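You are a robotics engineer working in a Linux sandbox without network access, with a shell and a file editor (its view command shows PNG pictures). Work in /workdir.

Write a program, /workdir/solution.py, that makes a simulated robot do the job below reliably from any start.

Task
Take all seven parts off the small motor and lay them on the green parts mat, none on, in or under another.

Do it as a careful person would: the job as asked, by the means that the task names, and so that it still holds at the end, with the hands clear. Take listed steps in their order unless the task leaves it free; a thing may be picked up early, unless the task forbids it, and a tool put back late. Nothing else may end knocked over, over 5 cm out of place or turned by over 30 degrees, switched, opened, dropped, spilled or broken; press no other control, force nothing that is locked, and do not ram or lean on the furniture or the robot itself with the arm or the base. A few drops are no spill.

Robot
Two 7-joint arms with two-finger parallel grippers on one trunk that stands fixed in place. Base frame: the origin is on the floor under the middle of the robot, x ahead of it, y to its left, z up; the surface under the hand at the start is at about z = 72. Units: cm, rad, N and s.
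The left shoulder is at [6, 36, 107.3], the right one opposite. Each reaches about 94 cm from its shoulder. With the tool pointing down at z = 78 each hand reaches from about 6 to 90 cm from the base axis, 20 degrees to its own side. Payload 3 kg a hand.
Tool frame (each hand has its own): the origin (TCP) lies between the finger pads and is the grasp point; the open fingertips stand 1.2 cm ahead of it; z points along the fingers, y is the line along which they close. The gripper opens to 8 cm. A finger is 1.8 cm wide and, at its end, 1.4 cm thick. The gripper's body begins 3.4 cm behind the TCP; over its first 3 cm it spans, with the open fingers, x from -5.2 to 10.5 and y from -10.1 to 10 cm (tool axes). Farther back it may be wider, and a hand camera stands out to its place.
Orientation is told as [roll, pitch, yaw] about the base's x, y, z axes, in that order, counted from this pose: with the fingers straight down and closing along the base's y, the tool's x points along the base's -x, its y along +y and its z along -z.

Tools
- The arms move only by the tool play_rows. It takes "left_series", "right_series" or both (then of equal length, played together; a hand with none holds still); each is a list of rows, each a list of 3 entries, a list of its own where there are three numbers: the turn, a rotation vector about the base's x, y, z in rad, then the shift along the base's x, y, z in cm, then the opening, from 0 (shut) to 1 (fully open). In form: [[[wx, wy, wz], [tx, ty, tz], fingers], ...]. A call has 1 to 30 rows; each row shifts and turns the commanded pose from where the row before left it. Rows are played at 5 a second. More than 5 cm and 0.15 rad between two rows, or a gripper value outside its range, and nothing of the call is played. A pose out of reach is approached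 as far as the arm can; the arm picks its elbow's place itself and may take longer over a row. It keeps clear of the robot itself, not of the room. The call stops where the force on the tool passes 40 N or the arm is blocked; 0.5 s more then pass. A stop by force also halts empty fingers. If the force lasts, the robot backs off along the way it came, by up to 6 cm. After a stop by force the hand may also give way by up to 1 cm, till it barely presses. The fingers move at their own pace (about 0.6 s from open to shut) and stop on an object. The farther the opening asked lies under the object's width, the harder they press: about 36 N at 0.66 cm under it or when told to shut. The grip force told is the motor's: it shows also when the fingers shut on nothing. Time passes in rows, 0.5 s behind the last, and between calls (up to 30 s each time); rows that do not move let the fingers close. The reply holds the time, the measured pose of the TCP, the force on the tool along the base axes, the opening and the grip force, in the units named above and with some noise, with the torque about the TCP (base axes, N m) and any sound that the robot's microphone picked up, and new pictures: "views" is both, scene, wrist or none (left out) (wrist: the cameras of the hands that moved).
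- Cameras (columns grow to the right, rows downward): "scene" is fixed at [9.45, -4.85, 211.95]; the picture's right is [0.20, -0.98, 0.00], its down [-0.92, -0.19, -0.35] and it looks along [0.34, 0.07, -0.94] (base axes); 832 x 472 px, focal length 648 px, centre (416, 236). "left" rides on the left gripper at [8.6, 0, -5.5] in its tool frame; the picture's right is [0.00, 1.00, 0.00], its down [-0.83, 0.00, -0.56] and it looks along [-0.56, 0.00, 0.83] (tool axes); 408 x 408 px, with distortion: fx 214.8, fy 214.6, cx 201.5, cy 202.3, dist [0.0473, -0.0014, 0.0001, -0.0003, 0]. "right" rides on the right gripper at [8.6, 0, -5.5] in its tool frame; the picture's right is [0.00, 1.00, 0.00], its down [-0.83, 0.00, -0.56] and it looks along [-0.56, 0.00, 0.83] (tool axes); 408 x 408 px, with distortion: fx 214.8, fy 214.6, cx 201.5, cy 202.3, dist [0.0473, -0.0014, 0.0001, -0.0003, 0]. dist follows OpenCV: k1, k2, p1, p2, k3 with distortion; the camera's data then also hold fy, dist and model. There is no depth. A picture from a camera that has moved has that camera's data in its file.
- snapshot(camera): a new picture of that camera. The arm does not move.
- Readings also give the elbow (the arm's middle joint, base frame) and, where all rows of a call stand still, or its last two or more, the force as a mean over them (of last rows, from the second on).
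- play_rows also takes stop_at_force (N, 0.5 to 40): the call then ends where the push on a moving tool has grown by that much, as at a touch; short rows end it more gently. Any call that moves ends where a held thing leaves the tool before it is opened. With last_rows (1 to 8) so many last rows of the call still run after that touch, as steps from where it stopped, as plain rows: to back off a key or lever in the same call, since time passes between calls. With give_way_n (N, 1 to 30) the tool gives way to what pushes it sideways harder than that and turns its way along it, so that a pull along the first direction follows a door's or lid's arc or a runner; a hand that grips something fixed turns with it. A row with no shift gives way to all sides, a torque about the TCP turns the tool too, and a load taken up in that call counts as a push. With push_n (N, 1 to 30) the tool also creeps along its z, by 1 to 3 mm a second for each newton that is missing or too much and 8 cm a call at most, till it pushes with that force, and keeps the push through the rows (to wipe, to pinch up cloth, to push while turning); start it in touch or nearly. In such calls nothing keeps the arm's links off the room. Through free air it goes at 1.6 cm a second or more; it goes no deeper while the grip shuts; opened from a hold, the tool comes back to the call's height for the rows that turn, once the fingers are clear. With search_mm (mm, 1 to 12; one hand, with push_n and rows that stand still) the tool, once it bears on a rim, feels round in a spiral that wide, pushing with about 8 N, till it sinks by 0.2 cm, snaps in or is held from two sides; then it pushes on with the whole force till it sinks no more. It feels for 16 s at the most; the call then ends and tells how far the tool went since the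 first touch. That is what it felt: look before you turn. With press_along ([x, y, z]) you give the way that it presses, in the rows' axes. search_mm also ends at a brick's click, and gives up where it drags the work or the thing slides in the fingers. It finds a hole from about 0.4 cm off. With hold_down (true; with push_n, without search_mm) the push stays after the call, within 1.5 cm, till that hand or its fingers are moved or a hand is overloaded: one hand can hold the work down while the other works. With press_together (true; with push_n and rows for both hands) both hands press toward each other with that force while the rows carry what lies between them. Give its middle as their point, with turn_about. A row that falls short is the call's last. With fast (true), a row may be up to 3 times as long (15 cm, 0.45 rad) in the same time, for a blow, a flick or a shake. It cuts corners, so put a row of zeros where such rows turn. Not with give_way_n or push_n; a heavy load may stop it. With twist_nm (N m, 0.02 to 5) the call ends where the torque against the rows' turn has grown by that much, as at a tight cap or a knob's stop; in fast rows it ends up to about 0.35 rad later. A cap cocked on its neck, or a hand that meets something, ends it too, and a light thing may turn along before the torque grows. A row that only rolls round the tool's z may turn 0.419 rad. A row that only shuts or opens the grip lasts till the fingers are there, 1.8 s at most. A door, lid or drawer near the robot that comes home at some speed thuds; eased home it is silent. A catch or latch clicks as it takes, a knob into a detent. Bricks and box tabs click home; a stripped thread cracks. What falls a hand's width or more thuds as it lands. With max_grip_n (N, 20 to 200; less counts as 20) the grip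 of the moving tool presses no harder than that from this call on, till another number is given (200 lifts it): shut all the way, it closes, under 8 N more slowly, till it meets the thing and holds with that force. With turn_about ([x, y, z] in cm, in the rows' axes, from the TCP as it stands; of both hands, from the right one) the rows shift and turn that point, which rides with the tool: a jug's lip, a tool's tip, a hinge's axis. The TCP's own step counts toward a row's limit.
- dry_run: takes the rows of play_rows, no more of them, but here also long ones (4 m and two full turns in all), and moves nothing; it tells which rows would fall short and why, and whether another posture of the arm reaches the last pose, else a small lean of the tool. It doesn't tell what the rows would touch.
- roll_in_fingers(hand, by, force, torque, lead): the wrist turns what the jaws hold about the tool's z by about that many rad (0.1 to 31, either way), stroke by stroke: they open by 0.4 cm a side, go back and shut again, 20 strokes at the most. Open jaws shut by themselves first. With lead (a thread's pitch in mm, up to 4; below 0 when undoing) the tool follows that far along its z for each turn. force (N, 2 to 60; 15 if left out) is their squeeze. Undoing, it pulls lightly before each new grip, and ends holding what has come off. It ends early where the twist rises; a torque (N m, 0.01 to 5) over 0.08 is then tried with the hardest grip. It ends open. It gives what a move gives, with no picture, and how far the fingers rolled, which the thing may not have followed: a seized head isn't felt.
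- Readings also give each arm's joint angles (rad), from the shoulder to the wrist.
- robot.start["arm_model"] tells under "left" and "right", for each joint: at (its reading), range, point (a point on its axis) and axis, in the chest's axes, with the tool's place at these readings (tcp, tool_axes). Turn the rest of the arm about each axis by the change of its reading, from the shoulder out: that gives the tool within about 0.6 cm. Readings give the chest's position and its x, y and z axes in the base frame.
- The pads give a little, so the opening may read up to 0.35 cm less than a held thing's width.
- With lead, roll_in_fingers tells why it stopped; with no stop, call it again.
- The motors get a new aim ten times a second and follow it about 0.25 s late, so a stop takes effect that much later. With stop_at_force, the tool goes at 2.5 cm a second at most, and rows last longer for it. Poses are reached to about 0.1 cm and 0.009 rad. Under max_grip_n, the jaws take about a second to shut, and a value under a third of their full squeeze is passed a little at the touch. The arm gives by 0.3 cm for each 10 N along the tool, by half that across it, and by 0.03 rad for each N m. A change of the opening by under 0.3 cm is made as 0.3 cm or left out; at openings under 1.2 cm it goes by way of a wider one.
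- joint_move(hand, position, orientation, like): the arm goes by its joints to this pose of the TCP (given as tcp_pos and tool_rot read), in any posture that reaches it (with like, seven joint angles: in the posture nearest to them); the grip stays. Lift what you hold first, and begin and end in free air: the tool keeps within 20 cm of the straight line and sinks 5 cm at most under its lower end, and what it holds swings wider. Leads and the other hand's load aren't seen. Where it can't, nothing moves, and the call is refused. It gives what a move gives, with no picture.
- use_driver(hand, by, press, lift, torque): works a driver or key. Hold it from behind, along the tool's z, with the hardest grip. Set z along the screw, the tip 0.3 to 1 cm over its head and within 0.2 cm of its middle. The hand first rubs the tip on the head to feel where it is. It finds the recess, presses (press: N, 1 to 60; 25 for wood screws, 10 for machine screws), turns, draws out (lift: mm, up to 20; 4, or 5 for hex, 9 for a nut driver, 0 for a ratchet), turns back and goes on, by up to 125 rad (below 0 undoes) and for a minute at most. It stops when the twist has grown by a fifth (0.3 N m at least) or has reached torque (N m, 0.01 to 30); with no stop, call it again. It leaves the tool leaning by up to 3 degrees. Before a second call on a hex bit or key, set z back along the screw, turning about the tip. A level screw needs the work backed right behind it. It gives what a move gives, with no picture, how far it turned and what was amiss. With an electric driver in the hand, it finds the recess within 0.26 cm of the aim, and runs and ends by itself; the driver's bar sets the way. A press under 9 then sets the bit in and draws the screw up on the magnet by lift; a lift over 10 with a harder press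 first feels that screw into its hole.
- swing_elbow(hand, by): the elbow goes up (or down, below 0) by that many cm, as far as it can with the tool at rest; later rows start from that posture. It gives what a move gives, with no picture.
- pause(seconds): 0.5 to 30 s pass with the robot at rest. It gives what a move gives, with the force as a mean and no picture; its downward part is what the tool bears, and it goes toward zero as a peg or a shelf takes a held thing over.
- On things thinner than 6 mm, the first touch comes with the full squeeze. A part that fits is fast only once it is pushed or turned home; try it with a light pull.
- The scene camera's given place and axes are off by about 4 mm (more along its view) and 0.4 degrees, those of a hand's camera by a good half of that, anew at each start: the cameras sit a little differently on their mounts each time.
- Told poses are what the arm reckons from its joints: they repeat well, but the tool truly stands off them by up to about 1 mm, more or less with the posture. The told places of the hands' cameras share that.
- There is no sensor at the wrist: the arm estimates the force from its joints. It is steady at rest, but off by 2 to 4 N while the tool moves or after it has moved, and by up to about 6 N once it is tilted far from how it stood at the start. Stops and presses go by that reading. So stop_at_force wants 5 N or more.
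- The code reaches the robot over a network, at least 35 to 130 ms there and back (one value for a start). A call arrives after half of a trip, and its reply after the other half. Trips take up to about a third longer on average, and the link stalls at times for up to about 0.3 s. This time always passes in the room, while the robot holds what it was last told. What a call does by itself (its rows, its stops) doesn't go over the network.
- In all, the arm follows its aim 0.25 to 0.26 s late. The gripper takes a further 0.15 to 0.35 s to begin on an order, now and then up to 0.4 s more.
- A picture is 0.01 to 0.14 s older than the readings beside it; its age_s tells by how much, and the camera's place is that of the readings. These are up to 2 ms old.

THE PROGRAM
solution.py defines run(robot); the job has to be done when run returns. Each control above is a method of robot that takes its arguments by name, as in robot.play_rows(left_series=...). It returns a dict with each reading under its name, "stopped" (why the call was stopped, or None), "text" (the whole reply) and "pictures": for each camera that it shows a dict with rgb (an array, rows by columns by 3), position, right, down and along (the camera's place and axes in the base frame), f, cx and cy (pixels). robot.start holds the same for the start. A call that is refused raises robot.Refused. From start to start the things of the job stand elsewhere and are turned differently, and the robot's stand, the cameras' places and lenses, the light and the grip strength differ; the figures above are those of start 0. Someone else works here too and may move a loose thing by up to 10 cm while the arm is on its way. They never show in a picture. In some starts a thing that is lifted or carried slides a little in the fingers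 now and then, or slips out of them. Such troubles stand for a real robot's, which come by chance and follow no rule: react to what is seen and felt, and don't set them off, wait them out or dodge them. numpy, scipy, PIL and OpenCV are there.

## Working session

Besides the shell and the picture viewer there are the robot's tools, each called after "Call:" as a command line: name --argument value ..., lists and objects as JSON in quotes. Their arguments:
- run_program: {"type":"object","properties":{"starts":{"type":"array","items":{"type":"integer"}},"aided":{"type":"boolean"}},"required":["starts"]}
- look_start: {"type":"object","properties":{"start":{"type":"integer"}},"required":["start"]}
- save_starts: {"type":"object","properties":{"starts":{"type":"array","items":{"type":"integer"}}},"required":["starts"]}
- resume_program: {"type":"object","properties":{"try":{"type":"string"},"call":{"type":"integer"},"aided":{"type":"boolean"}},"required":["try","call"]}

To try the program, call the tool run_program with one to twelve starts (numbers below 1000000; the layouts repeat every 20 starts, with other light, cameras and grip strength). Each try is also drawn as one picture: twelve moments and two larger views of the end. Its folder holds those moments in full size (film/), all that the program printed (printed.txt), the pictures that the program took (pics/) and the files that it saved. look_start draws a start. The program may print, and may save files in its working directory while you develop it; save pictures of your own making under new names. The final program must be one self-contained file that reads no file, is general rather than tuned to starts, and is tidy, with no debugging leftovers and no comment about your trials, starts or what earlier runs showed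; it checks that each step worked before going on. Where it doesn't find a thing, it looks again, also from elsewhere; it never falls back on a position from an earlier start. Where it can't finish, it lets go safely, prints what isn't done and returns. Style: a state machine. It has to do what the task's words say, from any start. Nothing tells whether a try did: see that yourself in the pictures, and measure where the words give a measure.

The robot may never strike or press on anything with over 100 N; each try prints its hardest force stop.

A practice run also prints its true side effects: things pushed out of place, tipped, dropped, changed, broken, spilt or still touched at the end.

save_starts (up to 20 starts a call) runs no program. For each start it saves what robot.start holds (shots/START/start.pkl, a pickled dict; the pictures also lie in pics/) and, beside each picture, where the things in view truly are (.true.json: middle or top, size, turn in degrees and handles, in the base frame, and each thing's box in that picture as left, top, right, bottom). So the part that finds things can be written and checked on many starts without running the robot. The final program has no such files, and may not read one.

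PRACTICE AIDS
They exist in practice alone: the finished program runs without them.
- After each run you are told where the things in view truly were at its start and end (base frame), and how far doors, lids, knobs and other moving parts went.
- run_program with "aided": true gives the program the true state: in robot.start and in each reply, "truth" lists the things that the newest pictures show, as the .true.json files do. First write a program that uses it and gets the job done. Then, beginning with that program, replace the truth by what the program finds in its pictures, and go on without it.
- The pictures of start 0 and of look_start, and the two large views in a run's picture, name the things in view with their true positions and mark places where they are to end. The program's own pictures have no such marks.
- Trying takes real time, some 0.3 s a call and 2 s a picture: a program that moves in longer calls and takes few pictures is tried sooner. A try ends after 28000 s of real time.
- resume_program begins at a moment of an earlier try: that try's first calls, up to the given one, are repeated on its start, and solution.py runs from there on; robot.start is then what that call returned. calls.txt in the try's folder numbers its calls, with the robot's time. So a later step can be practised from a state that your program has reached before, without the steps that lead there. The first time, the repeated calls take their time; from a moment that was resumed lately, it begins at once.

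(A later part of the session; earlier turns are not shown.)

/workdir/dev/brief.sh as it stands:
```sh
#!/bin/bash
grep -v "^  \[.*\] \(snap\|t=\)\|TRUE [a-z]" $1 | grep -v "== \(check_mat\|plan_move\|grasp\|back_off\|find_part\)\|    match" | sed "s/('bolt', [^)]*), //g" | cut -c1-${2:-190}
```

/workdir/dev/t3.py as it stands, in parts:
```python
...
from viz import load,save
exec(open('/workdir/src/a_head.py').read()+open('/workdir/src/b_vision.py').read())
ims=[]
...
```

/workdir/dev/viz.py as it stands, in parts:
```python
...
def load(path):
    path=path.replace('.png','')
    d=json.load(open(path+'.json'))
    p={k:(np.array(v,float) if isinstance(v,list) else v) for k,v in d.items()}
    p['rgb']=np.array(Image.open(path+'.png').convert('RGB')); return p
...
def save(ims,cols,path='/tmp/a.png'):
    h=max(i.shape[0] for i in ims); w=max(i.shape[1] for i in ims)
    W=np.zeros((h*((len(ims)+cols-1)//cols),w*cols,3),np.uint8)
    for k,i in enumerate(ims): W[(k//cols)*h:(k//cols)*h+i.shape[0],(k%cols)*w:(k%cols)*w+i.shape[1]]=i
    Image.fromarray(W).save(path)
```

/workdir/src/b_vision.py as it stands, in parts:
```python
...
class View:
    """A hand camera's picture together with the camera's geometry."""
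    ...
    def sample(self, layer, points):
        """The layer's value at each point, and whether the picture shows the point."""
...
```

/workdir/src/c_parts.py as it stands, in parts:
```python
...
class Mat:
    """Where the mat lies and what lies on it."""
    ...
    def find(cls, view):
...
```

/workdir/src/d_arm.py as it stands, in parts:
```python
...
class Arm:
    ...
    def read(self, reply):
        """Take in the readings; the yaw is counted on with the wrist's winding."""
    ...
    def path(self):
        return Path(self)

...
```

View /workdir/start0/pics/000_scene.png

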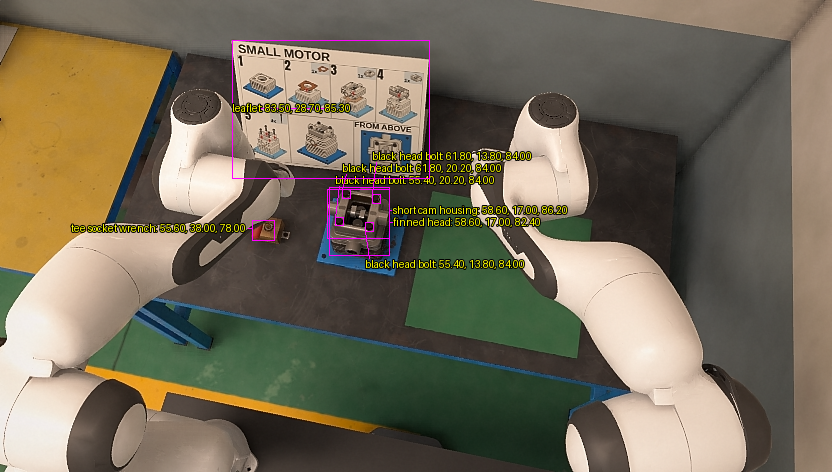

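Call:
run_program --starts '[32,33,34,35,36,37,38,39,25,29,40,41]' --aided true

```text
start 32: the program ran to its end; ended at 535 s after 206 calls; force stops 0; side effects: none; picture: runs/024_start32/film.png
truly, at the start (base frame, cm): green parts mat top [56.6, -15.5, 72.4], turned -90.0 degrees; copper head gasket middle [57.2, 17.0, 80.1], turned -90.0 degrees; finned head middle [58.6, 17.0, 82.4], turned -90.0 degrees; short cam housing middle [58.6, 17.0, 86.2], turned -90.0 degrees; black head bolt middle [55.4, 20.2, 84.0], turned -90.0 degrees; black head bolt middle [55.4, 13.8, 84.0], turned -90.0 degrees; black head bolt middle [61.8, 20.2, 84.0], turned -90.0 degrees; black head bolt middle [61.8, 13.8, 84.0], turned -90.0 degrees; tee socket wrench middle [55.6, 38.0, 78.0], turned 0.0 degrees
truly, at the end (base frame, cm): green parts mat top [56.6, -15.5, 72.4], turned -90.0 degrees; copper head gasket middle [47.5, -4.0, 72.5], turned -91.0 degrees; finned head middle [62.8, -5.2, 74.6], turned -91.0 degrees; short cam housing middle [46.9, -18.6, 74.0], turned -90.0 degrees; black head bolt middle [63.1, -22.1, 73.0], turned 48.0 degrees; black head bolt middle [57.7, -27.3, 73.0], turned 43.0 degrees; black head bolt middle [66.4, -19.1, 73.0], turned 52.0 degrees; black head bolt middle [60.6, -24.8, 73.0], turned 46.0 degrees
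All seven parts lie apart on the mat.

start 33: the program ran to its end; ended at 524 s after 208 calls; force stops 0; side effects: none; picture: runs/024_start33/film.png
truly, at the start (base frame, cm): green parts mat top [56.6, -15.5, 72.4], turned -90.0 degrees; copper head gasket middle [57.2, 17.0, 80.1], turned -90.0 degrees; finned head middle [58.6, 17.0, 82.4], turned -90.0 degrees; short cam housing middle [58.6, 17.0, 86.2], turned -90.0 degrees; black head bolt middle [55.4, 20.2, 84.0], turned -90.0 degrees; black head bolt middle [55.4, 13.8, 84.0], turned -90.0 degrees; black head bolt middle [61.8, 20.2, 84.0], turned -90.0 degrees; black head bolt middle [61.8, 13.8, 84.0], turned -90.0 degrees; tee socket wrench middle [55.6, 38.0, 78.0], turned 0.0 degrees
truly, at the end (base frame, cm): green parts mat top [56.6, -15.5, 72.4], turned -90.0 degrees; copper head gasket middle [47.4, -4.0, 72.5], turned -91.0 degrees; finned head middle [62.6, -5.1, 74.6], turned -91.0 degrees; short cam housing middle [47.1, -18.7, 74.0], turned -90.0 degrees; black head bolt middle [63.4, -21.9, 73.0], turned 49.0 degrees; black head bolt middle [57.6, -27.2, 73.0], turned 44.0 degrees; black head bolt middle [66.4, -18.9, 73.0], turned 52.0 degrees; black head bolt middle [60.5, -24.8, 73.0], turned 46.0 degrees
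All seven parts lie apart on the mat.

start 34: the program ran to its end; ended at 525 s after 210 calls; force stops 1, the hardest at 40 N; side effects: none; picture: runs/024_start34/film.png
truly, at the start (base frame, cm): green parts mat top [46.6, -20.5, 72.4], turned -90.0 degrees; finned head middle [48.6, 12.0, 82.4], turned -90.0 degrees; short cam housing middle [48.6, 12.0, 86.2], turned -90.0 degrees; black head bolt middle [45.4, 15.2, 84.0], turned -90.0 degrees; black head bolt middle [45.4, 8.8, 84.0], turned -90.0 degrees; black head bolt middle [51.8, 15.2, 84.0], turned -90.0 degrees; black head bolt middle [51.8, 8.8, 84.0], turned -90.0 degrees; tee socket wrench middle [45.6, 33.0, 78.0], turned 0.0 degrees; leaflet middle [74.9, 0.2, 85.3], turned -77.0 degrees
truly, at the end (base frame, cm): green parts mat top [46.6, -20.5, 72.4], turned -90.0 degrees; copper head gasket middle [37.9, -9.3, 72.5], turned -90.0 degrees; finned head middle [52.7, -10.1, 74.6], turned -90.0 degrees; short cam housing middle [37.0, -23.6, 74.0], turned -90.0 degrees; black head bolt middle [53.5, -27.3, 73.0], turned 41.0 degrees; black head bolt middle [48.1, -32.8, 73.0], turned 37.0 degrees; black head bolt middle [56.6, -24.2, 73.0], turned 44.0 degrees; black head bolt middle [50.8, -30.1, 73.0], turned 39.0 degrees
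All seven parts lie apart on the mat.

start 35: the program ran to its end; ended at 542 s after 203 calls; force stops 0; side effects: none; picture: runs/024_start35/film.png
truly, at the start (base frame, cm): green parts mat top [56.6, -10.5, 72.4], turned -90.0 degrees; copper head gasket middle [57.2, 22.0, 80.1], turned -90.0 degrees; finned head middle [58.6, 22.0, 82.4], turned -90.0 degrees; short cam housing middle [58.6, 22.0, 86.2], turned -90.0 degrees; black head bolt middle [55.4, 25.2, 84.0], turned -90.0 degrees; black head bolt middle [55.4, 18.8, 84.0], turned -90.0 degrees; black head bolt middle [61.8, 25.2, 84.0], turned -90.0 degrees; black head bolt middle [61.8, 18.8, 84.0], turned -90.0 degrees; tee socket wrench middle [55.6, 43.0, 78.0], turned 0.0 degrees
truly, at the end (base frame, cm): green parts mat top [56.6, -10.5, 72.4], turned -90.0 degrees; copper head gasket middle [47.3, 1.1, 72.5], turned -90.0 degrees; finned head middle [62.3, 0.2, 74.6], turned -90.0 degrees; short cam housing middle [46.7, -13.5, 74.0], turned -90.0 degrees; black head bolt middle [63.0, -17.1, 73.0], turned 49.0 degrees; black head bolt middle [57.4, -22.6, 73.0], turned 45.0 degrees; black head bolt middle [66.3, -14.0, 73.0], turned 54.0 degrees; black head bolt middle [60.4, -19.8, 73.0], turned 49.0 degrees
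All seven parts lie apart on the mat.

start 36: the program ran to its end; ended at 535 s after 206 calls; force stops 1, the hardest at 40 N; side effects: none; picture: runs/024_start36/film.png
truly, at the start (base frame, cm): green parts mat top [51.6, -10.5, 72.4], turned -90.0 degrees; copper head gasket middle [52.2, 22.0, 80.1], turned -90.0 degrees; finned head middle [53.6, 22.0, 82.4], turned -90.0 degrees; short cam housing middle [53.6, 22.0, 86.2], turned -90.0 degrees; black head bolt middle [50.4, 25.2, 84.0], turned -90.0 degrees; black head bolt middle [50.4, 18.8, 84.0], turned -90.0 degrees; black head bolt middle [56.8, 25.2, 84.0], turned -90.0 degrees; black head bolt middle [56.8, 18.8, 84.0], turned -90.0 degrees; tee socket wrench middle [50.6, 43.0, 78.0], turned 0.0 degrees
truly, at the end (base frame, cm): green parts mat top [51.6, -10.5, 72.4], turned -90.0 degrees; copper head gasket middle [42.9, 1.1, 72.5], turned -90.0 degrees; finned head middle [57.7, 0.2, 74.6], turned -90.0 degrees; short cam housing middle [41.9, -13.3, 74.0], turned -90.0 degrees; black head bolt middle [58.4, -16.8, 73.0], turned 49.0 degrees; black head bolt middle [52.8, -22.3, 73.0], turned 43.0 degrees; black head bolt middle [61.5, -13.8, 73.0], turned 44.0 degrees; black head bolt middle [55.5, -19.5, 73.0], turned 46.0 degrees
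All seven parts lie apart on the mat.

start 37: the program ran to its end; ended at 525 s after 204 calls; force stops 1, the hardest at 40 N; side effects: none; picture: runs/024_start37/film.png
truly, at the start (base frame, cm): green parts mat top [56.6, -10.5, 72.4], turned -90.0 degrees; copper head gasket middle [57.2, 22.0, 80.1], turned -90.0 degrees; finned head middle [58.6, 22.0, 82.4], turned -90.0 degrees; short cam housing middle [58.6, 22.0, 86.2], turned -90.0 degrees; black head bolt middle [55.4, 25.2, 84.0], turned -90.0 degrees; black head bolt middle [55.4, 18.8, 84.0], turned -90.0 degrees; black head bolt middle [61.8, 25.2, 84.0], turned -90.0 degrees; black head bolt middle [61.8, 18.8, 84.0], turned -90.0 degrees; tee socket wrench middle [55.6, 43.0, 78.0], turned 0.0 degrees
truly, at the end (base frame, cm): green parts mat top [56.6, -10.5, 72.4], turned -90.0 degrees; copper head gasket middle [47.5, 0.9, 72.5], turned -90.0 degrees; finned head middle [62.4, 0.2, 74.6], turned -91.0 degrees; short cam housing middle [46.6, -13.5, 74.0], turned -90.0 degrees; black head bolt middle [63.1, -17.0, 73.0], turned 51.0 degrees; black head bolt middle [57.3, -22.6, 73.0], turned 45.0 degrees; black head bolt middle [66.1, -14.0, 73.0], turned 54.0 degrees; black head bolt middle [60.4, -19.8, 73.0], turned 48.0 degrees
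All seven parts lie apart on the mat.

start 38: the program ran to its end; ended at 484 s after 297 calls; force stops 0; side effects: none; picture: runs/024_start38/film.png
truly, at the start (base frame, cm): green parts mat top [46.6, -10.5, 72.4], turned -90.0 degrees; copper head gasket middle [47.2, 22.0, 80.1], turned -90.0 degrees; finned head middle [48.6, 22.0, 82.4], turned -90.0 degrees; short cam housing middle [48.6, 22.0, 86.2], turned -90.0 degrees; black head bolt middle [45.4, 25.2, 84.0], turned -90.0 degrees; black head bolt middle [45.4, 18.8, 84.0], turned -90.0 degrees; black head bolt middle [51.8, 25.2, 84.0], turned -90.0 degrees; black head bolt middle [51.8, 18.8, 84.0], turned -90.0 degrees; tee socket wrench middle [45.6, 43.0, 78.0], turned 0.0 degrees; leaflet middle [71.9, 17.1, 85.3], turned -76.0 degrees
truly, at the end (base frame, cm): green parts mat top [46.6, -10.5, 72.4], turned -90.0 degrees; copper head gasket middle [47.2, 22.0, 80.1], turned -90.0 degrees; finned head middle [48.6, 22.0, 82.4], turned -90.0 degrees; short cam housing middle [48.6, 22.0, 86.2], turned -90.0 degrees; black head bolt middle [45.4, 25.2, 84.0], turned -90.0 degrees; black head bolt middle [47.6, -22.4, 73.0], turned 49.0 degrees; black head bolt middle [51.8, 25.2, 84.0], turned -90.0 degrees; black head bolt middle [51.8, 18.8, 84.0], turned -90.0 degrees
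Not done. Not lying by itself on the mat: bolt, bolt, bolt, bolt, cam housing, finned head, gasket

start 39: the program ran to its end; ended at 593 s after 232 calls; force stops 0; side effects: none; picture: runs/024_start39/film.png
truly, at the start (base frame, cm): green parts mat top [56.6, -20.5, 72.4], turned -90.0 degrees; copper head gasket middle [57.2, 12.0, 80.1], turned -90.0 degrees; finned head middle [58.6, 12.0, 82.4], turned -90.0 degrees; short cam housing middle [58.6, 12.0, 86.2], turned -90.0 degrees; black head bolt middle [55.4, 15.2, 84.0], turned -90.0 degrees; black head bolt middle [55.4, 8.8, 84.0], turned -90.0 degrees; black head bolt middle [61.8, 15.2, 84.0], turned -90.0 degrees; black head bolt middle [61.8, 8.8, 84.0], turned -90.0 degrees; tee socket wrench middle [55.6, 33.0, 78.0], turned 0.0 degrees
truly, at the end (base frame, cm): green parts mat top [56.6, -20.5, 72.4], turned -90.0 degrees; copper head gasket middle [47.4, -9.1, 72.5], turned -91.0 degrees; finned head middle [62.4, -10.2, 74.6], turned -90.0 degrees; short cam housing middle [46.7, -23.6, 74.0], turned -90.0 degrees; black head bolt middle [63.1, -27.1, 73.0], turned 46.0 degrees; black head bolt middle [57.6, -32.4, 73.0], turned 41.0 degrees; black head bolt middle [66.2, -23.9, 73.0], turned 49.0 degrees; black head bolt middle [60.4, -29.8, 73.0], turned 45.0 degrees
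Trouble with the finned head: something is in the way of the fingers
All seven parts lie apart on the mat.

start 25: the program ran to its end; ended at 521 s after 201 calls; force stops 0; side effects: none; picture: runs/024_start25/film.png
truly, at the start (base frame, cm): green parts mat top [46.6, -10.5, 72.4], turned -90.0 degrees; copper head gasket middle [47.2, 22.0, 80.1], turned -90.0 degrees; finned head middle [48.6, 22.0, 82.4], turned -90.0 degrees; short cam housing middle [48.6, 22.0, 86.2], turned -90.0 degrees; black head bolt middle [45.4, 25.2, 84.0], turned -90.0 degrees; black head bolt middle [45.4, 18.8, 84.0], turned -90.0 degrees; black head bolt middle [51.8, 25.2, 84.0], turned -90.0 degrees; black head bolt middle [51.8, 18.8, 84.0], turned -90.0 degrees; tee socket wrench middle [45.6, 43.0, 78.0], turned 0.0 degrees; leaflet middle [73.9, 25.1, 85.3], turned -86.0 degrees
truly, at the end (base frame, cm): green parts mat top [46.6, -10.5, 72.4], turned -90.0 degrees; copper head gasket middle [37.6, 0.9, 72.5], turned -90.0 degrees; finned head middle [52.8, -0.2, 74.6], turned -90.0 degrees; short cam housing middle [37.0, -13.6, 74.0], turned -90.0 degrees; black head bolt middle [53.4, -17.1, 73.0], turned 45.0 degrees; black head bolt middle [47.6, -22.7, 73.0], turned 39.0 degrees; black head bolt middle [56.6, -14.3, 73.0], turned 50.0 degrees; black head bolt middle [50.7, -20.0, 73.0], turned 43.0 degrees
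All seven parts lie apart on the mat.

start 29: the simulator could not run this start; take another

start 40: the program ran to its end; ended at 529 s after 212 calls; force stops 1, the hardest at 40 N; side effects: none; picture: runs/024_start40/film.png
truly, at the start (base frame, cm): green parts mat top [56.6, -15.5, 72.4], turned -90.0 degrees; copper head gasket middle [57.2, 17.0, 80.1], turned -90.0 degrees; finned head middle [58.6, 17.0, 82.4], turned -90.0 degrees; short cam housing middle [58.6, 17.0, 86.2], turned -90.0 degrees; black head bolt middle [55.4, 20.2, 84.0], turned -90.0 degrees; black head bolt middle [55.4, 13.8, 84.0], turned -90.0 degrees; black head bolt middle [61.8, 20.2, 84.0], turned -90.0 degrees; black head bolt middle [61.8, 13.8, 84.0], turned -90.0 degrees; tee socket wrench middle [55.6, 38.0, 78.0], turned 0.0 degrees; leaflet middle [83.6, 28.7, 85.3], turned -85.0 degrees
truly, at the end (base frame, cm): green parts mat top [56.6, -15.5, 72.4], turned -90.0 degrees; copper head gasket middle [47.5, -4.0, 72.5], turned -90.0 degrees; finned head middle [62.5, -5.1, 74.6], turned -91.0 degrees; short cam housing middle [46.8, -18.5, 74.0], turned -90.0 degrees; black head bolt middle [63.3, -21.9, 73.0], turned 50.0 degrees; black head bolt middle [57.4, -27.6, 73.0], turned 42.0 degrees; black head bolt middle [66.2, -19.0, 73.0], turned 51.0 degrees; black head bolt middle [60.3, -24.8, 73.0], turned 46.0 degrees
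All seven parts lie apart on the mat.

start 41: the program ran to its end; ended at 545 s after 208 calls; force stops 0; side effects: none; picture: runs/024_start41/film.png
truly, at the start (base frame, cm): green parts mat top [61.6, -15.5, 72.4], turned -90.0 degrees; copper head gasket middle [62.2, 17.0, 80.1], turned -90.0 degrees; finned head middle [63.6, 17.0, 82.4], turned -90.0 degrees; short cam housing middle [63.6, 17.0, 86.2], turned -90.0 degrees; black head bolt middle [60.4, 20.2, 84.0], turned -90.0 degrees; black head bolt middle [60.4, 13.8, 84.0], turned -90.0 degrees; black head bolt middle [66.8, 20.2, 84.0], turned -90.0 degrees; black head bolt middle [66.8, 13.8, 84.0], turned -90.0 degrees; tee socket wrench middle [60.6, 38.0, 78.0], turned 0.0 degrees
truly, at the end (base frame, cm): green parts mat top [61.6, -15.5, 72.4], turned -90.0 degrees; copper head gasket middle [52.8, -4.1, 72.5], turned -91.0 degrees; finned head middle [67.8, -5.1, 74.6], turned -91.0 degrees; short cam housing middle [52.2, -18.6, 74.0], turned -90.0 degrees; black head bolt middle [68.7, -21.7, 73.0], turned 52.0 degrees; black head bolt middle [62.9, -27.2, 73.0], turned 38.0 degrees; black head bolt middle [71.6, -18.9, 73.0], turned 63.0 degrees; black head bolt middle [65.8, -24.8, 73.0], turned 46.0 degrees
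All seven parts lie apart on the mat.
```

```bash
cd /workdir; dev/brief.sh runs/024_start38/log.txt | head -60; echo; grep -n -B25 -A12 "TROUBLE" runs/024_start39/log.txt | cut -c1-220 | head -80
```

```text
== prepare bolt
== find_work bolt
    missing [ 46.74 -10.26  72.4 ] yaw 0.0 tilt 0 [] 0.0s
== find_bolt bolt
== unscrew bolt
== draw_bolt bolt
== lay_bolt bolt
    missing [ 46.57 -10.32  72.4 ] yaw 0.0 tilt 0 [] 0.0s
== find_bolt bolt
== find_stray bolt
    sweep draw_bolt 0.83 [ 47.94 -22.54  72.52] yaw -55.3 tilt 3 [0.83 0.82 0.83 0.84] 2.2s
    sweep draw_bolt 0.85 [ 47.93 -22.49  72.64] yaw -55.6 tilt 3 [0.78 0.83 0.83 0.86] 0.9s
    possible_grips 38 0.0s
    PLAN [-1.   0.   0.5] w 0.8 place [ 47.38 -21.69  73.19] angles [ 0.    0.05 -0.97] hang 1.4 spot [ 47.57 -22.32  72.4 ] turn 0.17
== lay_part bolt
    missing [ 46.6  -10.42  72.4 ] yaw 0.0 tilt 0 [] 0.0s
== find_bolt bolt
== find_stray bolt
    sweep draw_bolt 0.86 [ 47.55 -22.35  72.55] yaw -45.9 tilt 2 [0.86 0.84 0.85 0.84] 2.4s
    sweep draw_bolt 0.85 [ 47.54 -22.34  72.67] yaw -45.9 tilt 3 [0.81 0.84 0.83 0.85] 0.9s
    possible_grips 38 0.0s
    PLAN [-1.   0.   0.5] w 0.8 place [ 46.86 -21.64  73.22] angles [-0.    0.05 -0.8 ] hang 1.4 spot [ 47.6  -22.42  72.4 ] turn 0.00
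== lay_part bolt
    missing [ 46.58 -10.36  72.4 ] yaw 0.0 tilt 0 [] 0.0s
== find_bolt bolt
== find_stray bolt
    sweep draw_bolt 0.85 [ 47.6  -22.37  72.61] yaw -46.2 tilt 2 [0.86 0.82 0.83 0.82] 2.4s
    sweep draw_bolt 0.85 [ 47.61 -22.4   72.66] yaw -46.4 tilt 3 [0.8  0.85 0.84 0.86] 0.9s
    possible_grips 38 0.0s
    PLAN [-1.   0.   0.5] w 0.8 place [ 46.94 -21.7   73.21] angles [ 0.    0.05 -0.81] hang 1.4 spot [ 47.58 -22.36  72.4 ] turn 0.01
== lay_part bolt
    missing [ 46.65 -10.31  72.4 ] yaw 0.0 tilt 0 [] 0.0s
== find_bolt bolt
== find_stray bolt
    sweep draw_bolt 0.86 [ 47.57 -22.37  72.52] yaw -46.4 tilt 3 [0.87 0.84 0.85 0.84] 2.2s
    sweep draw_bolt 0.85 [ 47.55 -22.37  72.61] yaw -46.4 tilt 3 [0.8  0.84 0.83 0.86] 0.9s
    possible_grips 38 0.0s
    PLAN [-1.   0.   0.5] w 0.8 place [ 46.88 -21.66  73.16] angles [-0.    0.05 -0.81] hang 1.4 spot [ 47.65 -22.31  72.4 ] turn 0.01
== lay_part bolt
    missing [ 46.67 -10.33  72.4 ] yaw 0.0 tilt 0 [] 0.0s
== find_bolt bolt
== find_stray bolt
    sweep draw_bolt 0.85 [ 47.63 -22.31  72.51] yaw -45.8 tilt 3 [0.85 0.83 0.83 0.84] 2.4s
    sweep draw_bolt 0.84 [ 47.64 -22.31  72.63] yaw -45.9 tilt 3 [0.8  0.85 0.83 0.84] 0.9s
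    possible_grips 38 0.0s
    PLAN [-1.   0.   0.5] w 0.8 place [ 46.96 -21.61  73.18] angles [-0.    0.05 -0.8 ] hang 1.4 spot [ 47.67 -22.33  72.4 ] turn 0.00
== lay_part bolt
    missing [ 46.62 -10.31  72.4 ] yaw 0.0 tilt 0 [] 0.0s
== find_bolt bolt
== find_stray bolt
    sweep draw_bolt 0.86 [ 47.7  -22.22  72.46] yaw -46.1 tilt 3 [0.86 0.85 0.85 0.83] 2.5s
    sweep draw_bolt 0.85 [ 47.71 -22.22  72.64] yaw -45.9 tilt 3 [0.81 0.84 0.84 0.86] 1.0s
    possible_grips 38 0.0s
    PLAN [-1.   0.   0.5] w 0.8 place [ 47.03 -21.52  73.19] angles [ 0.    0.05 -0.8 ] hang 1.4 spot [ 47.62 -22.31  72.4 ] turn 0.00
== lay_part bolt
    missing [ 46.61 -10.4   72.4 ] yaw 0.0 tilt 0 [] 0.0s
== find_bolt bolt
== find_stray bolt
    sweep draw_bolt 0.85 [ 47.56 -22.34  72.45] yaw -45.6 tilt 3 [0.85 0.84 0.84 0.84] 2.4s
    sweep draw_bolt 0.86 [ 47.56 -22.33  72.64] yaw -45.5 tilt 3 [0.79 0.84 0.85 0.86] 0.9s

244-  [163] t=451.2 l play_10 p=[ 42.72 -23.54  74.67] a=[ 0.    0.   -1.57] w=0.99 F=[ 1. -0. -6.] q367=[ 0.    0.69 -0.55]  STOP=stopped in row 8 (left hand): the force on the tool changed by as much as was asked; the 
245-      TRUE housing [ 46.7 -23.6  74. ] yaw -90.0 tilt 0
246-  [164] t=452.7 l play_1 p=[ 42.74 -23.53  74.67] a=[ 0.    0.   -1.57] w=1.89 F=[ 1.  0. -1.] q367=[ 0.    0.7  -0.55] 
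247-  [165] t=453.6 l play_2 p=[ 42.73 -23.49  78.6 ] a=[ 0.    0.   -1.57] w=1.89 F=[0. 0. 0.] q367=[ 0.01  0.74 -0.54] 
248-== check_mat cam housing
249-  [166] t=458.6 l play_18 p=[ 50.22 -13.41 108.23] a=[-0.    0.36  3.14] w=8.0 F=[ 2.  0. -1.] q367=[ 0.12  0.92 -2.03] 
250-  [167] snap left
251-    missing [ 56.46 -20.45  72.4 ] yaw 0.0 tilt 0 [('bolt', [65.7, -23.6], 7), ('bolt', [62.9, -27.0], 7), ('bolt', [59.9, -29.5], 8), ('bolt', [57.1, -32.1], 7), ('casting', [46.0, -24.1], 106)] 0.0s
252-== find_part finned head
253-  [168] t=461.1 l play_9 p=[58.63 12.1  97.1 ] a=[ 0.    0.   -2.79] w=8.0 F=[ 1.  0. -0.] q367=[-0.    0.85 -2.36] 
254-  [169] t=461.8 l play_1 p=[58.7  12.15 94.54] a=[-0.   -0.   -2.78] w=8.0 F=[1. 0. 0.] q367=[-0.07  0.81 -2.37] 
255-  [170] snap left
256-  [171] t=464.6 l play_11 p=[58.59 11.98 94.63] a=[0.   0.   0.36] w=8.0 F=[2. 0. 0.] q367=[-0.41  0.81  0.69] 
257-  [172] t=466.1 l joint0 p=[58.55 11.97 94.63] a=[ 0.   -0.    0.36] w=8.0 F=[ 1.  0. -1.] q367=[-0.02  0.81  0.79] 
258-  [173] snap left
259-    match 0.90 [58.65 12.08 84.7 ] yaw 0.2 tilt 0 0.0s
260-    match 0.91 [58.62 12.06 84.62] yaw 0.1 tilt 0 0.0s
261-== plan_move finned head
262-    possible_grips 32 0.0s
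263-    PLAN [0.05 3.45 0.3 ] w 2.2 place [58.67 15.52 84.9 ] angles [ 0.    0.6  -3.14] hang 4.8 spot [ 62.46 -10.05  72.4 ] turn -0.00
264-== grasp finned head
265-  [176] t=471.0 l play_17 p=[58.7  15.5  97.05] a=[-0.    0.6  -3.13] w=2.76 F=[ 2.  1. -2.] q367=[ 0.08  0.2  -1.78] 
266-  [177] t=472.1 l play_3 p=[58.72 15.53 88.41] a=[-0.    0.6   3.14] w=2.76 F=[ 3.  0. -1.] q367=[-0.05  0.14 -1.24] 
267-  [178] t=474.7 l play_12 p=[58.68 15.56 86.17] a=[-0.    0.6   3.14] w=2.76 F=[ 3.  1. -1.] q367=[-0.04  0.15 -1.11]  STOP=stopped in row 10 (left hand): the force on the tool changed by as much as was asked; the co
268-  [179] t=476.0 l play_5 p=[58.64 15.56 86.17] a=[ 0.    0.6  -3.14] w=2.76 F=[ 2.  2. -2.] q367=[-0.04  0.14 -1.1 ]  STOP=stopped in row 4 (left hand): the force on the tool changed by as much as was asked; the comm
269:   TROUBLE something is in the way of the fingers
270-== back_off finned head
271-  [180] t=477.8 l play_6 p=[58.68 15.64 96.9 ] a=[ 0.    0.6  -3.14] w=2.76 F=[ 0.  0. -1.] q367=[ 0.02  0.18 -1.8 ] 
272-== check_mat finned head
273-  [181] t=481.1 l play_11 p=[ 50.26 -13.55 108.32] a=[-0.01  0.36 -3.14] w=7.94 F=[ 0. -0. -1.] q367=[ 0.36  0.95 -1.99] 
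274-  [182] t=482.8 l joint0 p=[ 50.29 -13.57 108.36] a=[-0.01  0.35  3.14] w=7.94 F=[ 1. -0. -2.] q367=[-0.24  0.91 -2.1 ] 
275-  [183] snap left
276-    missing [ 56.38 -20.42  72.4 ] yaw 0.0 tilt 0 [('bolt', [65.8, -23.6], 7), ('bolt', [62.8, -26.8], 7), ('bolt', [59.9, -29.4], 7), ('bolt', [57.1, -32.2], 7), ('casting', [46.0, -24.1], 106)] 0.0s
277-== find_part finned head
278-== find_stray finned head
279-  [184] t=485.9 l play_8 p=[ 58.59  12.05 101.99] a=[0.   0.   2.72] w=7.94 F=[ 1.  2. -0.] q367=[-0.3   0.97 -3.18] 
280-  [185] snap left
281-  [186] t=488.6 l play_7 p=[ 58.66  12.09 101.99] a=[-0.    0.01 -2.  ] w=7.94 F=[2. 0. 0.] q367=[-0.45  0.98 -1.62] 
```

View /workdir/runs/024_start38/film.png

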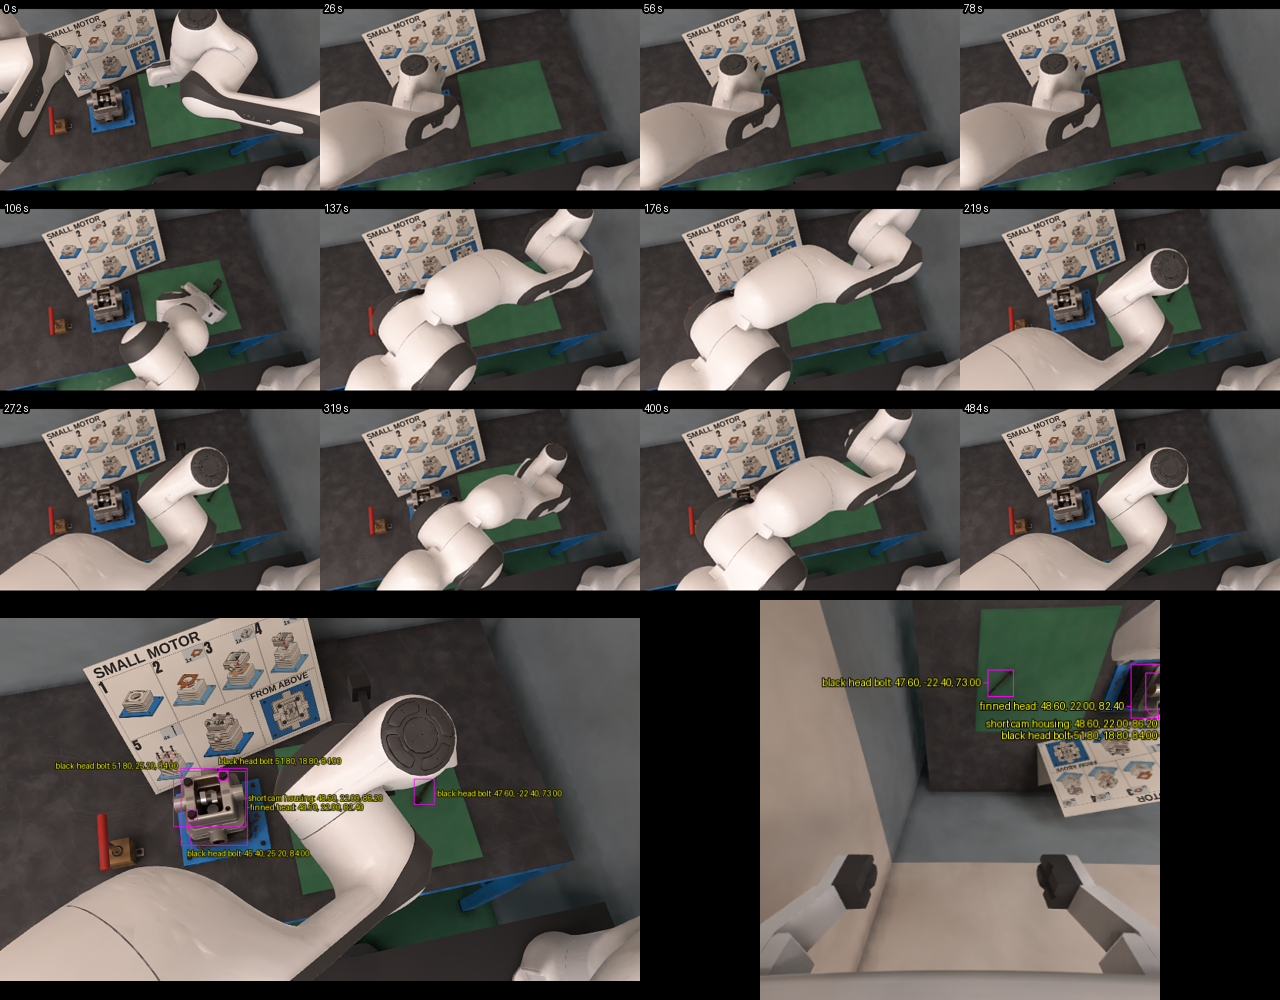

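```bash
cd /workdir; ls runs/024_start38/pics | head -30; grep -n "snap" runs/024_start38/log.txt | head -12
```

```text
000_left.json
000_left.png
000_right.json
000_right.png
000_scene.json
000_scene.png
004_left.json
004_left.png
007_left.json
007_left.png
010_left.json
010_left.png
012_left.json
012_left.png
058_left.json
058_left.png
060_left.json
060_left.png
063_left.json
063_left.png
066_left.json
066_left.png
069_left.json
069_left.png
072_left.json
072_left.png
074_left.json
074_left.png
078_left.json
078_left.png
15:  [3] snap left
20:  [6] snap left
24:  [8] snap left
26:  [10] snap left
71:  [42] snap left
75:  [44] snap left
77:  [46] snap left
83:  [49] snap left
85:  [51] snap left
88:  [54] snap left
90:  [56] snap left
94:  [59] snap left
```

```bash
cd /workdir; cat > /tmp/m1.py <<'E'
import sys; sys.path.insert(0,'dev'); from viz import *
src=''.join(open(f'src/{n}').read() for n in ('a_head.py','b_vision.py','c_parts.py','d_arm.py','e_job.py')); exec(src)
p=load('runs/024_start38/pics/058_left'); v=View(p); m=Mat.find(v)
g=v.sample('green',m.grid)[0]; l=v.sample('light',m.grid)[0]
print(m.green, g[m.margin>0].min(), np.median(l[m.margin>0]), l[m.margin>0].min())
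def im(x,a,b): return cv2.resize(np.dstack([np.uint8(np.clip((x-a)/(b-a),0,1)*255)]*3)[::-1,::-1],None,fx=3,fy=3)
save([cv2.resize(p['rgb'],(603,603)),im(g,0,m.green*1.2),im(l,np.median(l)-1,np.median(l)+.6)],3)
E
python /tmp/m1.py
```

```text
0.23421057 -0.07704706 5.291546 4.319913
```

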